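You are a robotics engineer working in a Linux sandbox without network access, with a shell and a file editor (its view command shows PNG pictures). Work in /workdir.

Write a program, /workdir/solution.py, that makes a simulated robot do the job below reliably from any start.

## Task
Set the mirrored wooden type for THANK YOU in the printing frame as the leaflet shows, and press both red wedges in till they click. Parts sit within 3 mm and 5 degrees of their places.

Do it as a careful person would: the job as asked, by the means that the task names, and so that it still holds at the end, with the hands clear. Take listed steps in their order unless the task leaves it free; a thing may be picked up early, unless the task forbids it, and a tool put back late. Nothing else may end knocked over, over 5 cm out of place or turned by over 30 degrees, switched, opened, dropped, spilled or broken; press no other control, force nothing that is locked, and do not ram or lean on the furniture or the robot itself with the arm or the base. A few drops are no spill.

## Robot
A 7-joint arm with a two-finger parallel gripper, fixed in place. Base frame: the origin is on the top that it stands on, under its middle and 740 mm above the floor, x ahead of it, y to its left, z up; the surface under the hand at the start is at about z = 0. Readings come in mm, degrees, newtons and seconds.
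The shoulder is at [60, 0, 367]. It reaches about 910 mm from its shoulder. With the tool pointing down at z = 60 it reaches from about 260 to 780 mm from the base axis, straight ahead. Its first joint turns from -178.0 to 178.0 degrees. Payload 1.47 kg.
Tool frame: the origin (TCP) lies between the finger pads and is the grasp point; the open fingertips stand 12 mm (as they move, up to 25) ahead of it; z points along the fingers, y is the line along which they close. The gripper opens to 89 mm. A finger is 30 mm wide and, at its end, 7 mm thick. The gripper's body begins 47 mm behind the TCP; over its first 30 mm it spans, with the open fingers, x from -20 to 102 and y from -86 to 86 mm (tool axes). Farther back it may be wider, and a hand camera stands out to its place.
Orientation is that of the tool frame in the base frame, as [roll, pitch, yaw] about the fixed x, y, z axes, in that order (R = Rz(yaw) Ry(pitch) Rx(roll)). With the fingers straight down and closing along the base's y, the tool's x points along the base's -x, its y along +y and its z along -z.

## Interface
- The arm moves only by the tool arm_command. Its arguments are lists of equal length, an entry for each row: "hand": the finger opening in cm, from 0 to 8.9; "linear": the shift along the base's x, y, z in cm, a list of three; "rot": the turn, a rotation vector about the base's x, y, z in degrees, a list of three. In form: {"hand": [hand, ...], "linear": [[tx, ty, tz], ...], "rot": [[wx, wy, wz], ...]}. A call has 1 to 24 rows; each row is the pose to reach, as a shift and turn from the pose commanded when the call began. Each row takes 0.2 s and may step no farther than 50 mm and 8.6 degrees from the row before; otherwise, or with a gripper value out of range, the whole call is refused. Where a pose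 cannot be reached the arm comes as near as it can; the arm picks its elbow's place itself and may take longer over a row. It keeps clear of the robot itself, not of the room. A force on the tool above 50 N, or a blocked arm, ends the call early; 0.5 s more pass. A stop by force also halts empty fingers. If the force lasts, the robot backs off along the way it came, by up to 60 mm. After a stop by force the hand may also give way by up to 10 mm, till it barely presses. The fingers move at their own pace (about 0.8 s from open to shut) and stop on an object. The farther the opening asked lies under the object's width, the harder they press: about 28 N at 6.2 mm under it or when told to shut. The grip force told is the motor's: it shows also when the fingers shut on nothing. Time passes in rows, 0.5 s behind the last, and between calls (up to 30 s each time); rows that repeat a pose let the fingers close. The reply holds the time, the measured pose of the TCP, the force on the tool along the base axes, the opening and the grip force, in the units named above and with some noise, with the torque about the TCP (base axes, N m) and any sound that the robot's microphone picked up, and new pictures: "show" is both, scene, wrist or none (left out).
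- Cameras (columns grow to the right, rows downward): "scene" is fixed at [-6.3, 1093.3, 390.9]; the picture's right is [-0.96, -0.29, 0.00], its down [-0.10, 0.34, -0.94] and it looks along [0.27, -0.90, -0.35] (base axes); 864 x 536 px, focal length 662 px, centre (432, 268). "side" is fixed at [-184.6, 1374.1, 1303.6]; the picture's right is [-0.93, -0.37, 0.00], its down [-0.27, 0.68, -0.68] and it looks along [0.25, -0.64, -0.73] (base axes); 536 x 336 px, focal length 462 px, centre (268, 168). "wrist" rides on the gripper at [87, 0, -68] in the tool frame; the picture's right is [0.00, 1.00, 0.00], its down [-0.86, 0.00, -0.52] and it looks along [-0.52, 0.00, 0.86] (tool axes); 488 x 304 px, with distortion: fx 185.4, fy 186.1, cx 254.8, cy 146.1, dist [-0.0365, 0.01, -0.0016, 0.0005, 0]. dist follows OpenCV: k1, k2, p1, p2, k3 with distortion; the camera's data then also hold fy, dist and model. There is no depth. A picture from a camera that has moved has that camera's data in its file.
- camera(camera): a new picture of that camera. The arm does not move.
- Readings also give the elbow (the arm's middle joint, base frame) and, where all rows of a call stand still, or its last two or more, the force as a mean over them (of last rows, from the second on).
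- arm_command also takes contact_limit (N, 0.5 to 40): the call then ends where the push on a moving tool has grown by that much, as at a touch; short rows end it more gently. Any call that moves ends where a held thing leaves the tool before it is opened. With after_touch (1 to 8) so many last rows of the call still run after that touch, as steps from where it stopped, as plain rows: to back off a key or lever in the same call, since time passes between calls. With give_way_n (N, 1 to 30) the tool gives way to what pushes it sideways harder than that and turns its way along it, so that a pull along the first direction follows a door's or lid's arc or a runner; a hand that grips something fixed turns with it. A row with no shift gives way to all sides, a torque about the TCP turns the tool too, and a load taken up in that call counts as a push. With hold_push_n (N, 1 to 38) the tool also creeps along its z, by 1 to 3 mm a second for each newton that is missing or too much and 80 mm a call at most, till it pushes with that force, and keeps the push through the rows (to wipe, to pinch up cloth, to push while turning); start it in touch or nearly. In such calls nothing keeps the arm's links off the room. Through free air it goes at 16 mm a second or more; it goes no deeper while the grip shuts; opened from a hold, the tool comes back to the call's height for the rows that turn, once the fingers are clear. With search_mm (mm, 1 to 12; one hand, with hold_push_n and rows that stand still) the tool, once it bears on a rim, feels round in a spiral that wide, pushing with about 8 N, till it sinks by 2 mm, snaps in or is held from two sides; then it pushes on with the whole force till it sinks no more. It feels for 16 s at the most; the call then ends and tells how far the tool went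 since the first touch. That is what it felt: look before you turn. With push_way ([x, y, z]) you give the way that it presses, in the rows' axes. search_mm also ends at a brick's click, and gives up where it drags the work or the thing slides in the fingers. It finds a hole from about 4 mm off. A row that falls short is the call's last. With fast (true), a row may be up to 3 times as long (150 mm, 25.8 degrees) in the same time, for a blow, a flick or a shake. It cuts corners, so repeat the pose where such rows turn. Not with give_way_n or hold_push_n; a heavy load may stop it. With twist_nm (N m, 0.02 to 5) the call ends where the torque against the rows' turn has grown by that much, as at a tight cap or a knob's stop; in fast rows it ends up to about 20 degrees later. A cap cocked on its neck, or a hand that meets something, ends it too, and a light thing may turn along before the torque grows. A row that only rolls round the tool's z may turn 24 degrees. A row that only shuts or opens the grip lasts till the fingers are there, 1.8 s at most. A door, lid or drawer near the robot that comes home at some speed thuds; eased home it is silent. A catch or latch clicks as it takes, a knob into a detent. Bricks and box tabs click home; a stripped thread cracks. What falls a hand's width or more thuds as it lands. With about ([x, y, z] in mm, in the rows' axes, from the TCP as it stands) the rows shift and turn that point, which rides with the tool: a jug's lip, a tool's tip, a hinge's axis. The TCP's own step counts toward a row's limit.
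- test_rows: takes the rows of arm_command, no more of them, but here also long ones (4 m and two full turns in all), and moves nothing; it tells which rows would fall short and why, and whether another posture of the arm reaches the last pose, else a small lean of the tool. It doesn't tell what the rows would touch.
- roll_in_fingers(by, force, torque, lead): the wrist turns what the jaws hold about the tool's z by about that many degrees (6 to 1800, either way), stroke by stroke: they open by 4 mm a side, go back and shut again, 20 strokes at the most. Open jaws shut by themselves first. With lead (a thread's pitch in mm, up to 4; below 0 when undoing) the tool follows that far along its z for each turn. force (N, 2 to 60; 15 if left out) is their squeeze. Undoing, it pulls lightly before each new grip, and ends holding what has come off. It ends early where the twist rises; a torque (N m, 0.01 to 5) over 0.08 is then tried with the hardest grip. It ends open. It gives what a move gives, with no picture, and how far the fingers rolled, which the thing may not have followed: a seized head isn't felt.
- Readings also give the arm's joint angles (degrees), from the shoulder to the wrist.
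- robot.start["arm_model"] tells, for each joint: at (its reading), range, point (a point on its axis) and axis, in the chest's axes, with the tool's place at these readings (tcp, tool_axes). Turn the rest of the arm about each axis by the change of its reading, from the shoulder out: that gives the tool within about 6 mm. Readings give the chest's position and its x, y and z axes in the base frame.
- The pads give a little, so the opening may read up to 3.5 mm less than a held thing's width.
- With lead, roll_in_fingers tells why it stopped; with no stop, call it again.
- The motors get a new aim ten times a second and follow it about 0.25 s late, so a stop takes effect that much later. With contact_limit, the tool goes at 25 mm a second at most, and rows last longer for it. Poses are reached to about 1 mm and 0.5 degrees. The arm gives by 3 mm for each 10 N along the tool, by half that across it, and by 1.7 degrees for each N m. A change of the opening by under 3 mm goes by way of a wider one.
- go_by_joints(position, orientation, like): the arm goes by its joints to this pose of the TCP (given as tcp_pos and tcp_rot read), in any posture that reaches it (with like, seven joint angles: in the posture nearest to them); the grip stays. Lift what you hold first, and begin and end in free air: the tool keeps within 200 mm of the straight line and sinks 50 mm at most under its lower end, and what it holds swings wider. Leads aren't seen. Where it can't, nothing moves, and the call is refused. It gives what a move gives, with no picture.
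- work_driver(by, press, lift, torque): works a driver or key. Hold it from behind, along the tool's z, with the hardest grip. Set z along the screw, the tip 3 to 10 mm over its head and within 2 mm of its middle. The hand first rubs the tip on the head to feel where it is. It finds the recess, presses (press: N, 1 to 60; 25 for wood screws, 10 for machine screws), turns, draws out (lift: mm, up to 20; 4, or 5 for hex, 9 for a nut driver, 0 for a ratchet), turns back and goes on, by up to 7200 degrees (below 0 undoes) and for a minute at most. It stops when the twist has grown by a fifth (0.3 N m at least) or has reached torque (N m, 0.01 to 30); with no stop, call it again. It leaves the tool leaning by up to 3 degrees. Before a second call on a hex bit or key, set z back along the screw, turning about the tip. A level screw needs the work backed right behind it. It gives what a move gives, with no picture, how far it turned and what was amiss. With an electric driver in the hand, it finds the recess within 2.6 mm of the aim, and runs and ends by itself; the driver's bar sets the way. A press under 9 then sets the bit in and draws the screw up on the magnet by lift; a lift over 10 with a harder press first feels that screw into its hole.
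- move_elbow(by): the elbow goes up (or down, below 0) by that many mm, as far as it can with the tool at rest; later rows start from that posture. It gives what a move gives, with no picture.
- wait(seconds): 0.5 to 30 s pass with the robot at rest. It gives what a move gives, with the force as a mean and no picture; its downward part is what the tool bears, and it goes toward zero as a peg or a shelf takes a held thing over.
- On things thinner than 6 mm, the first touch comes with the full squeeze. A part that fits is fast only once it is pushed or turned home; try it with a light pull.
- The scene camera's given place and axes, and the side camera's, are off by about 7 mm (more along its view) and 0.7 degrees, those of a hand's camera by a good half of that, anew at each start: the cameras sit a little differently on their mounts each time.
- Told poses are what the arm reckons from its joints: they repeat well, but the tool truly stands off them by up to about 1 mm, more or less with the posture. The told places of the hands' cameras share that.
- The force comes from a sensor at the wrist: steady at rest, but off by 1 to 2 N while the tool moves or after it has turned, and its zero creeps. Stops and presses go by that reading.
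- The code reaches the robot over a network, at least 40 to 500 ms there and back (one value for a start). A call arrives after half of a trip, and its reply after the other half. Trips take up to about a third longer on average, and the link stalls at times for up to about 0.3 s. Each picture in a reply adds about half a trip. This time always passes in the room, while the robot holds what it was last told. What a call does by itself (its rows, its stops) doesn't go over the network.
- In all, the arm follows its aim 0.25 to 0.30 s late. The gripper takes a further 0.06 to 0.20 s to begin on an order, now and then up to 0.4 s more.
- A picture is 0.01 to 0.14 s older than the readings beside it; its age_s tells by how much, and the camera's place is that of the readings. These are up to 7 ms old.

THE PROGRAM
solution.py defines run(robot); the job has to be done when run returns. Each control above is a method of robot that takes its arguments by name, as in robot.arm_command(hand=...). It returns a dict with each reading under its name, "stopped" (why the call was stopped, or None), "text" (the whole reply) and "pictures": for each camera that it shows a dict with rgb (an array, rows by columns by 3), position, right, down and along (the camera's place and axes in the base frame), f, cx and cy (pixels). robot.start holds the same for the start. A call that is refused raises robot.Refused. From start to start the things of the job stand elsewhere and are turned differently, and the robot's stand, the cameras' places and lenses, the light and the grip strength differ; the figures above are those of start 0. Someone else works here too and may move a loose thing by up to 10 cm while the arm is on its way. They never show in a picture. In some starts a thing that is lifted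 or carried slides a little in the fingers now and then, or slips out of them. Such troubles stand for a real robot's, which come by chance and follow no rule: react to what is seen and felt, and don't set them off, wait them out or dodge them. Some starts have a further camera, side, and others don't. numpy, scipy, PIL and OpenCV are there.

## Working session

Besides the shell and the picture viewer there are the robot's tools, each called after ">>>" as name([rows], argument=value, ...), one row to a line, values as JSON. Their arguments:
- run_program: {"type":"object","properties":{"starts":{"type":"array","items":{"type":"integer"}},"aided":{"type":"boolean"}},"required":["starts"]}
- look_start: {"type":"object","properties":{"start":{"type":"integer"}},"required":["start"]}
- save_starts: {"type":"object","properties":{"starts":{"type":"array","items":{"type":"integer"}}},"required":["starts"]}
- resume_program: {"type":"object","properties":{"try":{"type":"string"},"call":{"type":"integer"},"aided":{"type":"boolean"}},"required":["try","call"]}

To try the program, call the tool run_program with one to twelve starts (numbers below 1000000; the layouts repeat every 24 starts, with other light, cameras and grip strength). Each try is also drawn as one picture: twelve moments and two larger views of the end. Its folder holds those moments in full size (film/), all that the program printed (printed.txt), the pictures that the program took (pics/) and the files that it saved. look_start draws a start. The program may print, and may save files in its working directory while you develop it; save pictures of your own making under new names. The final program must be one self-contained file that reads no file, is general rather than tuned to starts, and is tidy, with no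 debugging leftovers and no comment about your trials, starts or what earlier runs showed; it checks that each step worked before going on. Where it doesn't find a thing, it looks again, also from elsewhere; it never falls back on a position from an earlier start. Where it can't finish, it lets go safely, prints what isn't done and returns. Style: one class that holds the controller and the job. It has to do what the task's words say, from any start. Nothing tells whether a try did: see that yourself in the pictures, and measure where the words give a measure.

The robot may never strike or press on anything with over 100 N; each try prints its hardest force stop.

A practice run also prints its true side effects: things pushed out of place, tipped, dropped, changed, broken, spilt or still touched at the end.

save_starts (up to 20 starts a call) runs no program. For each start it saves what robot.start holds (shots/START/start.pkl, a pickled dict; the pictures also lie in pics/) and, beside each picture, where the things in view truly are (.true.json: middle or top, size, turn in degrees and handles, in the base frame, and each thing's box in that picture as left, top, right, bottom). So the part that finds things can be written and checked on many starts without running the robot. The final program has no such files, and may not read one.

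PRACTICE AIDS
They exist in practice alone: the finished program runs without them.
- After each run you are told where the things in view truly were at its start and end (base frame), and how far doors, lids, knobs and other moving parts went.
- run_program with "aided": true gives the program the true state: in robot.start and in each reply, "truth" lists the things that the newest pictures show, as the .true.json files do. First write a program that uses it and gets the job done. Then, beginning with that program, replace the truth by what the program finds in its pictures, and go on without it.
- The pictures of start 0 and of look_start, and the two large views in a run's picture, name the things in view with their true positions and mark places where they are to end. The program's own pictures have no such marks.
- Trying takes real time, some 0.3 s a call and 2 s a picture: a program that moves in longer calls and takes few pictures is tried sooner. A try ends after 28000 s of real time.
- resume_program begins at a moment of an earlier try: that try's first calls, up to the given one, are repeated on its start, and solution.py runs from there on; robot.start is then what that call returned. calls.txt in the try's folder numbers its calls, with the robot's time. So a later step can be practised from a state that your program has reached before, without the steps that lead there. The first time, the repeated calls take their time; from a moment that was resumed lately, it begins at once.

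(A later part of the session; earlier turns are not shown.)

```bash
cd /workdir && cat src/see.py src/debug.py src/tail.py build.sh
```

```text
    # ------------------------------------------------------------------ pictures

    def read_picture(self, picture, on_hand):
        """Balances a picture's colours on the green table and sorts its pixels by colour."""
        rgb = picture["rgb"].astype(np.float32)
        soft = cv2.blur(rgb, (5, 5))[::2, ::2].reshape(-1, 3)
        r, g, b = soft.T
        table = (g > r) & (g - (r + b) / 2 > 0.06 * g) & (g > 45)
        if table.sum() > 300:
            self.tint = np.median(soft[table], axis=0)
        rgb *= (CLOTH_RGB / self.tint).astype(np.float32)
        r, g, b = np.moveaxis(cv2.GaussianBlur(rgb, (0, 0), 0.6), 2, 0)
        total = r + g + b + 25
        warm, rosy, leafy = (r - b) / total, (r - g) / total, (2 * g - r - b) / total
        red = (rosy > 0.21) & (leafy < -0.12)
        glaring = picture["rgb"][..., 0] > 245
        wood = np.where(glaring, warm > 0.06, (warm > 0.115) & (rosy > 0.02)) & ~red & (leafy > -0.1)
        cloth = (leafy > 0.055) & (rosy < -0.015) & (total > 135) & ~wood
        plain = ~(red | wood | cloth)
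        axes = np.stack([picture["right"], picture["down"], picture["along"]], 1)
        u, _, vt = np.linalg.svd(axes)
        told = pose(picture["position"])
        told[:3, :3] = u @ vt
        view = Record(
            told=told, on_hand=on_hand, tool=self.tool, shape=r.shape,
            focal=np.array([picture["f"], picture.get("fy", picture["f"])]),
            centre=np.array([picture["cx"], picture["cy"]]),
            dist=np.array(picture.get("dist", np.zeros(5)), float), opening=self.width,
            colour=dict(red=red, wood=wood, cloth=cloth, forme=plain | wood, paper=plain & (total > 330)),
            # Each of these steps up by about one or more on entering what it names.
            signal=dict(wood=5 * np.clip(warm, 0, 0.25) * ~red, red=(r - 1.7 * g + 0.8 * b) / 80,
                        light=1.3 * np.log(g + b + 15),
                        ink=-r / cv2.dilate(r, np.ones((9, 9))).clip(30) * 1.6,
                        off_cloth=-np.clip(2 * g - r - b, 0, 70) / 40))
        view.hidden = self.hand_mask(view)
        return view

    def camera(self, view):
        return view.told @ self.mount if view.on_hand else view.told

    def project(self, view, points):
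        """Pixels of points in the base frame; those behind the camera land far outside."""
        local = apply(inv(self.camera(view)), points)
        depth = np.maximum(local[..., 2], 0.25 * norm(local[..., :2], axis=-1) + 1e-6)
        x, y = local[..., 0] / depth, local[..., 1] / depth
        k1, k2, p1, p2, k3 = view.dist
        rr = x * x + y * y
        near = np.minimum(rr, 3.5)
        gain = 1 + near * (k1 + near * (k2 + near * k3))
        return view.centre + view.focal * np.stack(
            [x * gain + 2 * p1 * x * y + p2 * (rr + 2 * x * x),
             y * gain + p1 * (rr + 2 * y * y) + 2 * p2 * x * y], -1)

    def on_level(self, view, pixel, z):
        """The point at height z that a pixel shows, or None above the horizon."""
        (fx, fy), (cx, cy) = view.focal, view.centre
        lens = np.array([[fx, 0, cx], [0, fy, cy], [0, 0, 1]])
        x, y = cv2.undistortPoints(np.array([[pixel]], float), lens, view.dist).ravel()
        camera = self.camera(view)
        ray = camera[:3, :3] @ (x, y, 1)
        return camera[:3, 3] + ray * (z - camera[2, 3]) / ray[2] if ray[2] < -0.15 else None

    @staticmethod
    def sample(image, pixels, outside=0.0):
        grid = pixels.astype(np.float32).reshape(-1, pixels.shape[-2], 2)
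        values = cv2.remap(image.astype(np.float32, copy=False), grid, None, cv2.INTER_LINEAR,
                           borderValue=outside)
        return values.reshape(pixels.shape[:-1])

    def cover(self, view, solids, grow=0):
        """The pixels that convex solids, given by their corners, take up."""
        mask = np.zeros(view.shape, np.uint8)
        for points in solids:
            pairs = (points[:, None] + points[None]).reshape(-1, 3) / 2
            hull = cv2.convexHull((self.project(view, pairs) * 16).astype(np.int32))
            cv2.fillConvexPoly(mask, hull, 1, shift=4)
        return cv2.dilate(mask, np.ones((2 * grow + 1,) * 2, np.uint8)).astype(bool)

    def without(self, view, pieces):
        """A picture with these pieces, given as kind and pose, blanked out."""
        solids = [apply(where, solid_of(kind)) for kind, where in pieces]
        return Record(**{**vars(view), "hidden": view.hidden | self.cover(view, solids, 2)})

    def hand_mask(self, view):
        boxes = finger_boxes(view.opening) + HAND_BOXES[:1 if view.on_hand else None]
        return self.cover(view, [apply(view.tool, corners(box)) for box in boxes], 2)

    def off_table_mask(self, view):
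        """Pixels that show the hand, the robot's stand or the leaflet."""
        solids = [corners(PLATE), corners(COLUMN)]
        if self.sheet is not None:
            solids.append(apply(self.sheet_face(), corners(
                ((-SHEET_HALF, 0, 3), (SHEET_HALF, 1, SHEET_LENGTH)))))
        camera = inv(self.camera(view))
        in_front = [points for points in solids if apply(camera, points)[:, 2].max() > 0]
        mask = view.hidden.copy()
        for points in in_front:
            between = (points[:, None] * 0.75 + points[None] * 0.25).reshape(-1, 3)
            cloud = np.concatenate([between, (points[:, None] + points[None]).reshape(-1, 3) / 2])
            cloud = cloud[apply(camera, cloud)[:, 2] > 5]
            if len(cloud) > 2:
                patch = np.zeros(view.shape, np.uint8)
                cv2.fillConvexPoly(patch, cv2.convexHull(self.project(view, cloud).astype(np.int32)), 1)
                mask |= patch.astype(bool) & ~view.colour["cloth"]
        return mask

    # ------------------------------------------------------------------ fitting outlines

    @staticmethod
    def prism(outline, low, high, signal, spacing, axes=(0, 1, 2)):
        """Points along a prism's edges, as rows: place, direction, the normals of both faces."""
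        ring = np.array([(*corner, 0.0) for corner in outline])
        up, edges = np.array([0.0, 0.0, 1.0]), []
        ways = np.roll(ring, -1, 0) - ring
        sides = np.cross(ways / norm(ways, axis=1)[:, None], up)
        for i, (a, way, side) in enumerate(zip(ring, ways, sides)):
            edges += [(a + high * up, way, side, up), (a + low * up, way, side, -up),
                      (a + low * up, (high - low) * up, side, sides[i - 1])]
        rows = []
        for start, way, first, second in edges:
            length = norm(way)
            if length > 4:
                for step in np.linspace(1.5, length - 1.5, max(2, round(length / spacing))):
                    rows.append((start + way * step / length, way / length, first, second))
        return signal, np.array(rows)[..., axes]

    def make_shapes(self):
        def rectangle(x0, x1, y):
            return [(x0, -y), (x1, -y), (x1, y), (x0, y)]

        shapes = {WEDGE: [self.prism(WEDGE_PROFILE, -19.5, 19.5, signal, 2, (0, 2, 1))
                          for signal in ("red", "light")]}
        for kind, outlines in GLYPHS.items():
            x, y, top = SIZE[kind]
            shapes[kind] = [self.prism(rectangle(-x / 2, x / 2, y / 2), 0, SHOULDER_Z, "wood", 3)]
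            ink = [self.prism(outline, SHOULDER_Z, top, "ink", 2)[1] for outline in outlines]
            shapes[kind].append(("ink", np.concatenate(ink)))
        _, body = self.prism(rectangle(-FRAME_X, FRAME_X, FRAME_Y), 0, WALL_TOP, "off_cloth", 4)
        _, bar = self.prism(rectangle(-FRAME_X, -ROW_END, FRAME_Y), FLOOR, WALL_TOP, "red", 4)
        shapes["frame"] = [("off_cloth", body[(body[:, 0, 0] > -ROW_END) & (body[:, 0, 2] == WALL_TOP)]),
                           ("red", bar[(bar[:, 0, 0] < -ROW_END - 1) | (bar[:, 0, 2] == WALL_TOP)])]
        _, sheet = self.prism(rectangle(-SHEET_HALF, SHEET_HALF, 1), 0, SHEET_LENGTH, "off_cloth", 8)
        shapes["sheet"] = [("off_cloth", apply(pose(turn=(-SHEET_LEAN, 0, 0)), sheet))]
        return shapes

    def trace(self, view, kind, where, reach):
        """Looks for a thing's outline within reach pixels of where it should be.

        Returns the outline points found, their pixels and normals, and how many were in view.
        """
        eye = apply(inv(where), self.camera(view)[:3, 3])
        steps = np.arange(-reach - 1, reach + 1.01, 0.5)
        found, expected = [np.zeros((0, 7))], 0
        for signal, edges in self.shapes[kind]:
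            at, way, first, second = np.moveaxis(edges, 1, 0)
            sight = (eye - at) / norm(eye - at, axis=1)[:, None]
            facing = np.sort([(first * sight).sum(1), (second * sight).sum(1)], axis=0)
            if signal == "light":  # creases, from a lit upper face to a shaded side
                rise = (second - first) @ where[2, :3]
                used, outward = (facing[0] > 0.3) & (np.abs(rise) > 0.3), (first - second) * rise[:, None]
            else:
                used, outward = (facing[0] <= 0) & (facing[1] > 0), first + second
            at, way, outward = at[used], way[used], outward[used]
            if not len(at) or signal == "ink" and eye[2] < SIZE[kind][2] + 10:
                continue
            pixel, ahead, out = self.project(view, apply(where, [at, at + 0.2 * way, at + 0.2 * outward]))
            normal = (ahead - pixel)[:, ::-1] * (1, -1)
            normal *= (np.sign(((out - pixel) * normal).sum(1)) / (norm(normal, axis=1) + 1e-9))[:, None]
            line = pixel[:, None] + normal[:, None] * steps[:, None]
            inside = ((line > 1) & (line < np.array(view.shape[::-1]) - 2)).all((1, 2))
            shown = inside & (self.sample(view.hidden, (pixel - 2 * normal)[None])[0] < 0.5)
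            profile = self.sample(view.signal[signal], line)
            drop = profile[:, :-4] - profile[:, 4:]
            weight = drop * (1 - 0.4 * (steps[2:-2] / reach) ** 2)
            best = weight.argmax(1)
            near = np.abs(np.arange(drop.shape[1]) - best[:, None]) <= 3
            peak = (drop * near).max(1)
            mass = np.maximum(drop - 0.6 * peak[:, None], 0) * near + 1e-9
            offset = mass @ steps[2:-2] / mass.sum(1)
            good = shown & (peak > 0.22)
            if signal == "off_cloth":
                beyond = pixel + normal * (offset[:, None] + 2.5)
                good &= self.sample(view.signal["off_cloth"], beyond[None])[0] < -0.3
            found.append(np.c_[at, pixel + normal * offset[:, None], normal][good])
            expected += shown.sum()
        return np.concatenate(found), expected

    def fit(self, views, kind, guess, spread, reaches=(5, 2.5, 1.5), slack=0.8):
        """Fits a thing's outline to pictures; returns its pose and the share that is within slack pixels.

        spread is how far it may be from the guess along and about its own axes (0: fixed).
        """
        spread = np.array(spread, float)
        free, state = spread > 0, np.zeros(6)

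        def place(values):
            state[free] = values
            return guess @ pose(state[:3], state[3:])

        def errors(values):
            where = place(values)
            misses = [((self.project(view, apply(where, hit[:, :3])) - hit[:, 3:5]) * hit[:, 5:]).sum(1)
                      for view, (hit, _) in zip(views, traces)]
            return np.concatenate(misses + [values / spread[free]])

        for reach in reaches:
            traces = [self.trace(view, kind, place(state[free]), reach) for view in views]
            if sum(len(hit) for hit, _ in traces) < 12:
                return guess, 0.0
            result = least_squares(errors, state[free], loss="soft_l1" if reach > 3 else "cauchy",
                                   f_scale=0.3 + 0.15 * reach, max_nfev=10)
            state[free] = result.x
        matched = (np.abs(result.fun[:-free.sum()]) < slack).sum()
        return place(result.x), matched / max(sum(count for _, count in traces), 30)

    def fit_mount(self, views):
        """Fits the hand camera's place on its mount, so that all pictures agree on where the letters are."""
        sightings = {}
        for view in views:
            for piece in self.find_letters(view, self.off_table_mask(view)):
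                if piece.match > 0.8:
                    top = apply(piece.pose, (0, 0, SIZE[piece.kind][2]))
                    place = next((place for place in sightings if place[0] == piece.kind
                                  and norm(top - place[1:]) < 25), (piece.kind, *top))
                    sightings.setdefault(place, []).append((view, self.project(view, top)))
        repeated = [seen for seen in sightings.values() if len(seen) > 1]

        def errors(values):
            self.mount = pose(values[:3], values[3:])
            misses = [values / (8, 8, 8, 1, 1, 1)]
            for seen in repeated:
                points = np.array([self.on_level(view, pixel, SIZE["T"][2]) for view, pixel in seen])
                misses.append((points - points.mean(0))[:, :2].ravel())
            return np.concatenate(misses)

        start = np.r_[self.mount[:3, 3], turn_of(self.mount)]
        result = least_squares(errors, start, loss="soft_l1", f_scale=0.5)
        debug('mount', result.x, 'n', [len(seen) for seen in repeated], 'rms', float(np.sqrt(np.mean(result.fun[6:] ** 2))) if repeated else None)
        errors(result.x)
        return sum(len(seen) - 1 for seen in repeated)

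    # ------------------------------------------------------------------ finding the frame and the leaflet

    def table_maps(self, views, z):
        """For each colour, a plan of the level z: +1 where the pictures show it, -1 where not."""
        cells = np.stack(np.broadcast_arrays(MAP_X[None], MAP_Y[:, None], z), -1)
        maps, total = dict.fromkeys(views[0].colour, 0.0), 0.05
        for view in views:
            pixels = self.project(view, cells)
            hidden = view.hidden | self.cover(view, [corners(PLATE)]) * (not view.on_hand)
            trust = (1 - self.sample(hidden, pixels, 1.0)) * (1.0 if view.on_hand else 0.25)
            total = total + trust
            for name, mask in view.colour.items():
                maps[name] = maps[name] + trust * (2 * self.sample(mask, pixels) - 1)
        return {name: (votes / total).astype(np.float32) for name, votes in maps.items()}

    @staticmethod
    def match_stencil(maps, stencil, yaws):
        """The pose at which a stencil best fits the plans, and how well (at most 1)."""
        half = int(max(np.hypot(max(-x0, x1), max(-y0, y1)) for _, x0, x1, y0, y1, _ in stencil) / CELL)
        span = np.arange(-half, half + 1) * CELL
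        best = (-np.inf, None)
        for yaw in yaws:
            grid = np.stack(np.broadcast_arrays(span[None], span[:, None], 0.0), -1)
            x, y, _ = np.moveaxis(apply(flat(0, 0, 0, -yaw), grid), 2, 0)
            kernels = {}
            for name, x0, x1, y0, y1, weight in stencil:
                area = (x >= x0) & (x < x1) & (y >= y0) & (y < y1)
                kernels[name] = kernels.get(name, 0) + np.float32(weight) * area / area.sum()
            score = sum(cv2.filter2D(maps[name], -1, kernel.astype(np.float32),
                                     borderType=cv2.BORDER_CONSTANT) for name, kernel in kernels.items())
            row, column = np.unravel_index(score.argmax(), score.shape)
            if score[row, column] > best[0]:
                best = (score[row, column], flat(MAP_X[column], MAP_Y[row], 0, yaw))
        return best[1], best[0] / sum(entry[-1] for entry in stencil)

    def find_on_table(self, views, stencil, z, near=None):
        maps = self.table_maps(views, z)
        if near is None:
            near, _ = self.match_stencil(maps, stencil, np.arange(0, 360, 6))
        return self.match_stencil(maps, stencil, yaw_of(near) + np.arange(-5, 6))

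    def sheet_face(self):
        return self.sheet @ pose(turn=(-SHEET_LEAN, 0, 0))

    # ------------------------------------------------------------------ finding pieces

    @staticmethod
    def wood_share(kind, x, y):
        """1 where the point (x, y) of a block's top is bare wood, 0 where it is letter."""
        image = np.ones((400, 400), np.uint8)
        cv2.fillPoly(image, [np.int32(np.array(outline) * 64 + 3200) for outline in GLYPHS[kind]], 0, shift=4)
        grid = np.stack([x, y], -1).astype(np.float32) * 4 + 200
        return cv2.remap(cv2.GaussianBlur(image.astype(np.float32), (0, 0), 3.5), grid, None,
                         cv2.INTER_LINEAR, borderValue=1)

    def make_templates(self):
        """Each letter at each turn, as 2 mm cells: its pattern and the cells that it covers."""
        span = np.arange(-26, 27, 2.0)
        grid = np.stack(np.broadcast_arrays(span[None], span[:, None], 0.0), -1)
        names, patterns, covers = [], [], []
        for kind in GLYPHS:
            for yaw in np.arange(0, 180 if kind in SYMMETRIC else 360, 7.5):
                x, y, _ = np.moveaxis(apply(flat(0, 0, 0, -yaw), grid), 2, 0)
                top = (np.abs(x) < SIZE[kind][0] / 2 - 0.5) & (np.abs(y) < SIZE[kind][1] / 2 - 0.5)
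                pattern = self.wood_share(kind, x, y)
                pattern = (pattern - pattern[top].mean()) * top
                names.append((kind, yaw))
                patterns.append(pattern.ravel() / norm(pattern))
                covers.append(top.ravel())
        return names, np.array(patterns, np.float32).T, np.array(covers, np.float32).T

    def likeness(self, view, kind, where):
        """How well the picture shows this letter at this pose: a correlation, at most 1."""
        width, length, top = SIZE[kind]
        x, y = np.meshgrid(np.arange(1 - width / 2, width / 2), np.arange(1 - length / 2, length / 2))
        pixels = self.project(view, apply(where, np.stack([x, y, 0 * x + top - 1], -1)))
        shown = self.sample(view.hidden, pixels, 1.0) < 0.5
        seen = self.sample(view.signal["wood"] - view.signal["ink"], pixels)[shown]
        if shown.mean() < 0.75 or seen.std() < 0.1:
            return 0.0
        green = self.sample(view.colour["cloth"], pixels)[shown].mean()
        return np.corrcoef(seen, self.wood_share(kind, x, y)[shown])[0, 1] - green

    def find_letters(self, view, ignore):
        """The blocks that stand letter up on the table, outside the pixels to ignore."""
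        eye = self.camera(view)[:3, 3]
        span = np.arange(-1, 1, 1 / min(0.8 * eye[2], 250)) * min(1.6 * eye[2], 500)
        middle = eye + self.camera(view)[:3, 2] * eye[2] * 0.5
        cells = np.stack(np.broadcast_arrays(middle[0] + span[None], middle[1] + span[:, None],
                                             SHOULDER_Z + 1), -1)
        pixels = self.project(view, cells)
        wood = self.sample(view.colour["wood"] & ~ignore, pixels)
        other = self.sample(view.colour["cloth"] | view.colour["red"] | ignore, pixels, 1.0)
        shade = self.sample(view.signal["wood"] - view.signal["ink"], pixels)
        contrast = cv2.blur(shade ** 2, (13, 13)) - cv2.blur(shade, (13, 13)) ** 2
        likely = (cv2.blur(wood, (17, 17)) > 0.2) & (cv2.blur(other, (13, 13)) < 0.06) & (contrast > 0.04)
        rows, columns = np.nonzero(likely[13:-13, 13:-13])
        if not len(rows):
            return []

        def windows(image):
            return np.lib.stride_tricks.sliding_window_view(image, (27, 27))[rows, columns].reshape(len(rows), -1)

        names, patterns, covers = self.templates
        seen = windows(shade)
        count = covers.sum(0)
        scatter = np.maximum(seen ** 2 @ covers - (seen @ covers) ** 2 / count, 1.0)
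        score = seen @ patterns / np.sqrt(scatter) - 1.5 * (windows(other) @ covers) / count
        places, found = cells[rows + 13, columns + 13], []
        while score.max() > 0.5:
            best = np.unravel_index(score.argmax(), score.shape)[0]
            gaps = norm(places - places[best], axis=1)
            local = np.where(gaps[:, None] < 9, score, -1)
            tried = {}
            for index in np.argsort(-local.max(0))[:25]:
                kind, yaw = names[index]
                if kind not in tried and len(tried) < 3 and local[:, index].max() > score.max() - 0.15:
                    guess = flat(*places[local[:, index].argmax()][:2], 0, yaw)
                    where, share = self.fit([view], kind, guess, (3, 3, 0, 0, 0, 6), (2.5, 1.5))
                    tried[kind] = Record(kind=kind, pose=where, match=self.likeness(view, kind, where) * (share > 0.55))
            winner = max(tried.values(), key=lambda piece: piece.match)
            if winner.match > 0.72:
                found.append(winner)
            score[gaps < (28 if winner.match > 0.72 else 12)] = -1
        return found

    def blobs(self, view, mask, z):
        """Patches of a mask that are the size of a piece: their place at height z and pixels."""
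        count, labels, stats, centres = cv2.connectedComponentsWithStats(mask.astype(np.uint8))
        eye, found = self.camera(view), []
        for label in range(1, count):
            point = self.on_level(view, centres[label], z) if stats[label, 4] > 12 else None
            if point is not None:
                depth = apply(inv(eye), point)[2]
                area = stats[label, 4] * depth ** 3 / norm(point - eye[:3, 3]) / view.focal.prod()
                if 150 < area < 7000:
                    found.append((point, labels == label))
        return found

    def overlap(self, view, kind, where, patch):
        drawn = self.cover(view, [apply(where, solid_of(kind))]) & ~view.hidden
        return (drawn & patch).sum() / max((drawn | patch).sum(), 1)

    def find_wedges(self, view, ignore):
        found = []
        for point, patch in self.blobs(view, view.colour["red"] & ~ignore, 11):
            guesses = [flat(*point[:2], 0, yaw) for yaw in range(0, 180, 15)]
            guess = max(guesses, key=lambda where: self.overlap(view, WEDGE, where, patch))
            where, share = self.fit([view], WEDGE, guess, (3, 3, 0, 0, 0, 10), (4, 2, 1.5))
            if share > 0.68 and self.overlap(view, WEDGE, where, patch) > 0.6:
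                found.append(Record(kind=WEDGE, pose=where, match=share))
        return found

    # ------------------------------------------------------------------ finding a piece that lies anyhow

    def relief(self, point):
        """A plan round a point, in 1 mm cells, of how high the known things stand."""
        span = np.arange(-120.0, 121.0)
        cells = np.stack(np.broadcast_arrays(point[0] + span[None], point[1] + span[:, None], 0.0), -1)
        heights = np.zeros(cells.shape[:2], np.float32)
        for where, box in self.things_on_table():
            low, high = np.sort(apply(where, box)[:, 2])
            inside = box_distance(cells + (0, 0, (low + high) / 2), where, box) < -1
            heights[inside] = np.maximum(heights[inside], high)
        return heights

    def evidence(self, view, kind, point, heights):
        """What a picture says for or against a piece's body and letter, and above which height it sees."""
        colour = view.colour["red" if kind == WEDGE else "wood"]
        known = self.known_mask(view, kind == WEDGE)
        dark = view.colour["forme"] & ~view.colour["wood"]
        dull = known | self.cover(view, [apply(self.frame, corners(FRAME_BOX))])
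        body, ink = [cv2.GaussianBlur(np.float32(np.where(shown, np.where(alike, 0.2, 1), -1) * ~view.hidden),
                                      (0, 0), 0.8) for shown, alike in ((colour, known), (dark, dull))]
        sight = self.camera(view)[:3, 3] - (*point[:2], 20)
        sight /= norm(sight)
        cells = np.stack(np.meshgrid(*[np.arange(len(heights))] * 2), -1)
        horizon = np.max([self.sample(heights, cells + sight[:2] * step) - sight[2] * step
                          for step in range(0, 45, 3)], axis=0)
        return Record(view=view, body=body, ink=ink, sight=sight, horizon=horizon)

    def find_pose(self, kind, views, point):
        """The pose near a point that best explains pictures from several sides, and how well."""
        heights = self.relief(point)
        clues = [self.evidence(view, kind, point, heights) for view in views]
        points, normals = surface_of(kind)
        inked = np.zeros(len(points), bool)
        if kind != WEDGE:
            inked = (normals[:, 2] > 0) & (self.wood_share(kind, *points.T[:2, None])[0] < 0.5)

        def rate(centres, turns):
            places = centres[:, None] + points @ turns.transpose(0, 2, 1)
            cells = places[..., :2] - point[:2] + len(heights) // 2
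            total, area = -len(clues) * (places[..., 2] < self.sample(heights, cells) - 2).sum(1), 1.0
            for clue in clues:
                pixels = self.project(clue.view, places)
                says = np.where(inked, self.sample(clue.ink, pixels), self.sample(clue.body, pixels))
                weight = np.maximum(clue.sight @ turns @ normals.T, 0) * (
                    places[..., 2] > self.sample(clue.horizon, cells) - 2)
                total, area = total + (weight * says).sum(1), area + weight.sum(1)
            return total, total / area

        span = np.arange(-45, 46, 3.0)
        grid = np.stack(np.meshgrid(point[0] + span, point[1] + span, np.arange(9, 55, 3.0)), -1)
        votes = sum(self.sample(cv2.GaussianBlur(np.maximum(clue.body, 0), (0, 0), 7),
                                self.project(clue.view, grid)) for clue in clues)
        chance = np.random.default_rng(0)
        turns = Rotation.from_quat(chance.normal(size=(2500, 4))).as_matrix()
        centres = grid.reshape(-1, 3)[votes.argmax()] + chance.normal(0, 3, (len(turns), 3))
        flips = Rotation.create_group("D4")
        # The best guesses each try small changes, and now and then the turns that leave a box much the same.
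        for stage, kept in enumerate((100, 80, 60, 40, 40, 30, 20, 20, 10, 10, 5, 5, 5, 5)):
            best = np.argsort(-rate(centres, turns)[0])[:kept]
            steps = 0.82 ** stage * chance.normal(size=(kept, 16, 6)) * (np.arange(16) > 0)[:, None]
            tweaks = Rotation.from_rotvec(0.2 * steps[..., 3:].reshape(-1, 3)).as_matrix().reshape(kept, 16, 3, 3)
            if stage % 3 == 2:
                tweaks[:, -len(flips):], steps[:, -len(flips):] = flips.as_matrix(), 0
            centres, turns = centres[best, None] + 3 * steps[..., :3], turns[best, None] @ tweaks
            chosen = rate(centres.reshape(-1, 3), turns.reshape(-1, 3, 3))[0].reshape(kept, -1).argmax(1)
            centres, turns = centres[range(kept), chosen], turns[range(kept), chosen]
        best = rate(centres, turns)[0].argmax()
        rough, middle = pose(centres[best]), pose((0, 0, SIZE[kind][2] / 2))
        rough[:3, :3] = turns[best]
        # The outline tells apart those ways of lying that fill the pictures alike.
        ways = [(0, angle, 0) for angle in range(0, 360, 20)] if kind == WEDGE else flips.as_rotvec(degrees=True)
        fits = [self.fit(views, kind, rough @ pose(turn=way) @ inv(middle), (3, 3, 3, 8, 12, 8), (3, 2, 1.5), 0.55)
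                for way in ways]
        poses, shares = (np.array(column) for column in zip(*fits))
        qualities = rate((poses @ middle)[:, :3, 3], poses[:, :3, :3])[1]
        self.fits = poses, shares, qualities  # debug(
        scores = shares + 0.5 * qualities
        return poses[scores.argmax()], scores.max()


import time, pickle, traceback
np.set_printoptions(suppress=True, precision=1, linewidth=250)
_T = []


def debug(*words):
    _print(f"[{_T[0].reply['t']:.0f}]" if _T and hasattr(_T[0], 'reply') else '', *[f'{w:.2f}' if isinstance(w, float) else w for w in words], file=_LOG, flush=True)


_print, _LOG = print, open('log.txt', 'w')


def print(*words):
    _print(*words)
    debug(*words)


_K = []


def keep(job, kind, views, point):
    _K.append(0)
    slim = [dict(vars(v), signal={k: s.astype(np.float16) for k, s in v.signal.items()}) for v in views]
    pickle.dump(dict(kind=kind, views=slim, point=point, mount=job.mount, frame=job.frame, sheet=job.sheet, wall=job.wall,
                     filled=[s.filled for s in job.slots], loose=[(p.kind, p.pose) for p in job.loose]), open(f'exam{len(_K)}.pkl', 'wb'))
    return len(_K)


def run(robot):
    job = Typesetter(robot)
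    _T.append(job)
    t0 = time.process_time()
    try:
        job.run()
    except Exception:
        print(traceback.format_exc())
    debug('cpu', time.process_time() - t0, 'views', len(job.views))
    pickle.dump(dict(mount=job.mount, frame=job.frame, sheet=job.sheet, tools=[(v.tool, v.opening, v.told) for v in job.views]), open('state.pkl', 'wb'))


def run(robot):
    Typesetter(robot).run()
#!/bin/bash
# build.sh [final]
cd /workdir
if [ "$1" = final ]; then
  cat src/head.py src/job.py src/plan.py src/move.py src/see.py src/tail.py | grep -v 'debug(' | grep -v 'self.reply = reply' > solution.py
else
  cat src/head.py src/job.py src/plan.py src/move.py src/see.py src/debug.py > solution.py
fi
python3 -m py_compile solution.py && wc -l solution.py
```

```bash
cd /workdir && sed -n 68,205p src/job.py; cat lg.sh sub.py; cat tplan.py; cat tv.py
```

```text
            except Setback as trouble:
                print(f"{slot.kind}: {trouble}.")
                troubles.append(str(trouble))
                if self.knocks > 2 or troubles.count(str(trouble)) > 4:
                    break
        raise Setback(f"{slot.kind} could not be set")

    def fetch(self, slot):
        """Looks at the piece for a slot from just above it, and picks it up."""
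        for _ in range(7):
            piece = self.locate(slot.kind)
            self.straighten_arm()
            plan = self.plan_setting(piece, slot) or self.plan_staging(piece, slot)
            if plan is None:
                self.forget(piece)
                raise Setback("no grasp reaches the piece")
            distance, angle = apart(self.tool, backed(plan.pick, HOVER))
            if piece.range < CLOSE and distance < 20 and angle < 25:
                self.pick_up(plan)
                return plan
            self.travel(backed(plan.pick, HOVER), plan.opening)
            self.take_stock(self.look())
            if piece in self.loose and piece.range >= CLOSE:
                self.forget(piece)
        raise Setback("the piece is not where it was seen")

    def pick_up(self, plan):
        piece = plan.piece
        debug('pick', piece.kind, centre_of(piece), yaw_of(piece.pose), 'tilt', tilt_of(piece.pose), piece.match, 'open', plan.opening, 'twist', twist_of(plan.pick), 'z', plan.pick[:3, 2] * 100, 'stage', plan.put is not None and plan.up)
        self.loose.remove(piece)
        self.astray = piece.kind
        self.move(backed(plan.pick, 30), plan.opening)
        if self.feel(plan.pick, limit=6, step=3):
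            raise Setback("a finger met something on the way down")
        self.set_fingers(plan.width - 10)
        if not -4.5 < self.width - plan.width < (2.5 if plan.put is None else 20):
            raise Setback("the fingers did not close on the piece")
        grip = plan.grip.copy()
        grip[[0, 2], 3] = (inv(self.tool) @ plan.pick @ plan.grip)[[0, 2], 3]
        self.held = Record(kind=piece.kind, grip=grip, width=min(self.width, plan.width))
        self.move(raised(self.aim, max(LIFT - apply(piece.pose, solid_of(piece.kind))[:, 2].min(), 20)))

    def holding(self, where):
        """The tool pose that puts the held piece at this pose."""
        return where @ inv(self.held.grip)

    def insert(self, slot):
        """Lowers the held piece into its row, pushes it home, lets go and checks it."""
        row = [other for other in self.slots if other.y == slot.y]
        gap = max(other.short for other in row) - slot.short
        for further, aside in ((0, 0), (0, 0), (0, 1.2), (0, -1.2), (5, 0), (-3, 0), (0, 2.4), (0, -2.4), (9, 0)):
            back = 0.3 * further if slot.kind == WEDGE else gap + 4 + further
            above = self.holding(self.seat(slot) @ pose((-back, 0, LIFT - FLOOR)))
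            # A wedge is looked at from where the red bar is not behind it.
            self.travel(above @ pose((-22 * (slot.kind == WEDGE), 0, 0)))
            view = self.look()
            self.follow_grip(view)
            if not self.follow_frame(view, (slot.kind, view.tool @ self.held.grip)):
                continue
            seat = self.seat(slot)
            debug('  seat room', self.clearance(self.holding(seat), self.held.width + 2), 'aside', aside)
            if self.clearance(self.holding(seat), self.held.width + 2) < -0.5:
                raise Setback("the piece has slid in the fingers")
            entry = self.holding(seat @ pose((-back, aside, 0)))
            self.move(raised(entry, 27))
            self.heard = ""
            self.feel(raised(entry, 4), limit=6, step=2)
            depth = WALL_TOP - (self.tool @ self.held.grip)[2, 3]
            debug('  depth', depth, self.force)
            if depth > 2.5:
                break
            self.move(raised(self.aim, 25))
        else:
            raise Setback("the piece does not go into its row")
        if slot.kind == WEDGE:
            self.feel(raised(entry, -4), limit=15, step=1)
        else:
            self.feel(raised(entry, 0.5), limit=8, step=1.5)
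            self.feel(self.holding(seat @ pose((1.0, aside, 0.5))), limit=8, step=1 + gap / 20)
        for other in row:
            other.short = min(other.short, slot.short)
        debug('  home', (inv(seat) @ self.tool @ self.held.grip)[:3, 3], self.force, self.heard)
        self.release()
        if slot.kind == WEDGE and "snap" not in self.heard:
            self.press_wedge(slot)
        self.move(raised(self.aim, HOVER))
        # A wedge that has clicked is locked in its place.
        slot.filled = slot.kind == WEDGE or self.check_slot(slot, self.look())
        if not slot.filled:
            self.leads.append(seat[:3, 3])
            raise Setback("the piece does not sit right")
        self.astray = None

    def press_wedge(self, slot):
        """Presses a wedge that has not clicked with the shut fingers."""
        top = self.seat(slot) @ downward(-10, 0, SIZE[WEDGE][2] + tip_lead(0), 0)
        top[:3, :3] = self.aim[:3, :3]
        self.move(raised(self.aim, 35))
        self.set_fingers(0)
        self.move(raised(top, 14))
        for limit in (15, 30):
            if "snap" not in self.heard:
                self.feel(raised(top, -10), limit=limit, step=1)
        self.move(raised(self.aim, 10))
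        if "snap" not in self.heard:
            raise Setback("the wedge did not click")

    def put_down(self, put):
        """Stands the held piece on the table, from this tool pose."""
        debug('put down', (put @ self.held.grip)[:3, 3], 'twist', twist_of(put), 'z', put[:3, 2] * 100, 'tilt', tilt_of(put @ self.held.grip))
        self.travel(raised(put, LIFT))
        self.move(raised(put, 25))
        self.feel(raised(put, -5), limit=4, step=2)
        debug('  down', self.tool[2, 3] - put[2, 3], self.force)
        self.release(16)
        self.move(raised(self.aim, HOVER))

    def put_aside(self):
        """Stands the held piece on the nearest free spot, on whichever face is lowest."""
        piece = Record(kind=self.held.kind, pose=self.tool @ self.held.grip)
        up = max(np.r_[np.eye(3), -np.eye(3)], key=lambda axis: piece.pose[2, :3] @ axis)
        put = self.plan_put(Record(piece=piece, pick=self.aim, up=up, grip=self.held.grip, width=self.held.width),
                            self.free_spots(centre_of(piece)))
        if put is None:
            raise Setback("there is no free spot for the piece")
        self.put_down(put)

    def release(self, extra=10):
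        self.held = None
        self.set_fingers(min(self.width + extra, WIDE_OPEN))

    def recover(self):
        """Gets the hand empty and up into free air, and looks for the piece in work from there."""
        if self.held is None and self.opening < self.width - 2:
            self.set_fingers(min(self.width + 10, WIDE_OPEN))
        with suppress(Setback):
            self.move(backed(self.aim, max(80 - self.aim[2, 3], 0)))
        if self.stuck:
#!/bin/bash
# lg.sh run start : compact log
grep -v -E '\] +(frame|stock|seat room|depth|sits|home|mount)|heard: snap' runs/$(printf %03d $1)_start$2/$([ -f runs/$(printf %03d $1)_start$2/log.txt ] && echo log.txt || echo printed.txt) | sed -E 's/; torque:.*joint angles/ J/; s/; elbow: \[[^]]*\]//; s/; joints allow.*chest axes: \[\[[^;]*\]\]//; s/ +/ /g' | cut -c1-${3:-260}
def sub(f,pairs):
    s=open(f).read()
    for a,b in pairs:
        assert a in s,(f,a)
        s=s.replace(a,b)
    open(f,'w').write(s)
def between(f,a,b,new):
    s=open(f).read(); i=s.index(a); j=s.index(b,i+1) if b else len(s)
    open(f,'w').write(s[:i]+new+s[j:])
from tv import *
import sys
Fake.test_rows=lambda s,**k: dict(text='every row is in reach')
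def kind_of(n):
    if 'wedge' in n: return WEDGE
    if 'diamond' in n: return 'D'
    if n.startswith('letter'): return n.split()[1].upper()
def setup(s):
    d=pickle.load(open(f'/workdir/shots/{s}/start.pkl','rb'))
    T=truth(s); ws=list(views(d).values()); v.mount=np.eye(4)
    fr=[t for t in T if 'frame' in t['name']]
    v.frame=v.sheet=v.wall=None
    sheet,sc=v.find_on_table(ws,SHEET_STENCIL,0)
    if not fr: return None
    fr=fr[0]; frame=flat(*fr['centre'][:2],0,fr['yaw'])
    if s==7: sheet=flat(482,341,0,-87.8)
    v.place_furniture(frame,sheet)
    v.loose=[Record(kind=kind_of(t['name']),pose=flat(*t['centre'][:2],0,t['yaw']),match=1,range=100,examined=False) for t in T if kind_of(t['name'])]
    v.slots=v.make_slots(); v.held=None
    v.aim=v.tool=downward(*frame[:2,3],200,polar(frame[:3,3])[1])
    v.is_bare=lambda point: v.in_work_area(point) and not any(box_distance(point + (0, 0, 10), where, box) < 55 for where, box in v.obstacles())
    return sc
if __name__=='__main__':
  for s in map(int,sys.argv[1:]):
    sc=setup(s)
    if sc is None: print(s,'no frame'); continue
    out=[]
    for slot in v.slots:
        c=[p for p in v.loose if p.kind==slot.kind]
        if not c: out.append(slot.kind+'?'); slot.filled=True; continue
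        p=c[0]; t=time.process_time(); slot.short=v.shortfall(slot)
        if slot.short: out.append(f'short{slot.short}')
        plan=v.plan_setting(p,slot)
        if plan is None:
            plan=v.plan_staging(p,slot)
            if plan is None: out.append(f'{slot.kind}:NONE{p.pose[:2,3]}')
            else:
                stood=plan.put@plan.grip
                out.append(f'{slot.kind}:stage z{plan.pick[:3,2]} tw{twist_of(plan.pick):.0f} w{plan.width} {p.pose[:2,3]}->{stood[:2,3].round()} tilt{tilt_of(stood):.0f} ({time.process_time()-t:.1f}s)')
        else: out.append(f'{slot.kind[0]}')
        v.loose.remove(p); slot.filled=True
        for o in v.slots:
            if o.y==slot.y: o.short=min(o.short,slot.short)
    print(s,f'{sc:.2f}',' '.join(out),flush=True)
import sys,pickle,time,glob,json,os
exec(''.join(open(f'/workdir/src/{n}.py').read() for n in ('head','job','plan','move','see')))
from lay import truth
from mont import mont
np.set_printoptions(suppress=True,linewidth=200,precision=2)
def debug(*a): print(*a)
class Fake:
    class Refused(Exception): pass
    def __init__(s,start): s.start=start
v=Typesetter(Fake(pickle.load(open('/workdir/shots/0/start.pkl','rb'))))
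def views(d):
    v.note(d)
    out={}
    for n,p in d['pictures'].items(): out[n]=v.read_picture(p,n=='wrist'); out[n].rgb=p['rgb']
    return out
def runviews(run,start,n=None):
    run=f'/workdir/runs/{run:03d}_start{start}'
    st=pickle.load(open(run+'/state.pkl','rb')); v.mount,v.frame,v.sheet=st['mount'],st['frame'],st['sheet']
    fs=sorted(glob.glob(run+'/pics/*_wrist.png'))[1:]; out=[]
    assert len(fs)==len(st['tools']),(len(fs),len(st['tools']))
    for f,(tool,op,told) in list(zip(fs,st['tools']))[:n]:
        p=json.load(open(f[:-4]+'.json')); p['rgb']=cv2.imread(f)[...,::-1].copy()
        p=dict(p,position=told[:3,3],right=told[:3,0],down=told[:3,1],along=told[:3,2])
        v.tool,v.width=tool,op
        w=v.read_picture(p,True); w.rgb=p['rgb']; w.name=os.path.basename(f); out.append(w)
    return out
def classes(w):
    im=np.zeros(w.shape+(3,),np.uint8)
    for n,c in (('forme',(70,70,70)),('paper',(230,230,230)),('cloth',(60,160,60)),('wood',(40,170,240)),('red',(0,0,255))): im[w.colour[n]]=c
    e=cv2.Canny(w.hidden.astype(np.uint8)*255,50,100)>0; im[e]=(255,0,255)
    return im
def overlay(w,items,k=5,half=45,reach=2):
    if half:
        c=v.project(w,apply(items[0][1],[[0,0,11]]))[0]; x0,y0=int(c[0])-half,int(c[1])-half
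        pad=cv2.copyMakeBorder(w.rgb[...,::-1],400,400,400,400,cv2.BORDER_CONSTANT)
        im=pad[y0+400:y0+400+2*half,x0+400:x0+400+2*half]
    else: x0=y0=0; im=w.rgb[...,::-1]
    im=cv2.resize(im,None,fx=k,fy=k,interpolation=cv2.INTER_CUBIC)
    for kind,where in items:
        hit,n=v.trace(w,kind,where,reach)
        for P,col in ((v.project(w,apply(where,hit[:,:3])),(255,255,0)),(hit[:,3:5],(0,255,255))):
            for p in P: cv2.circle(im,tuple(int(round(a)) for a in (p-(x0,y0)+.5)*k-.5),1,col,-1)
    return im
```

```bash
cd /workdir && ls runs | tail -15; ./lg.sh 016 29 220 | head -70
```

```text
015_start22
015_start3
015_start9
016_start10
016_start24
016_start29
016_start30
016_start31
016_start32
016_start35
016_start36
016_start37
016_start41
016_start43
016_start47
```

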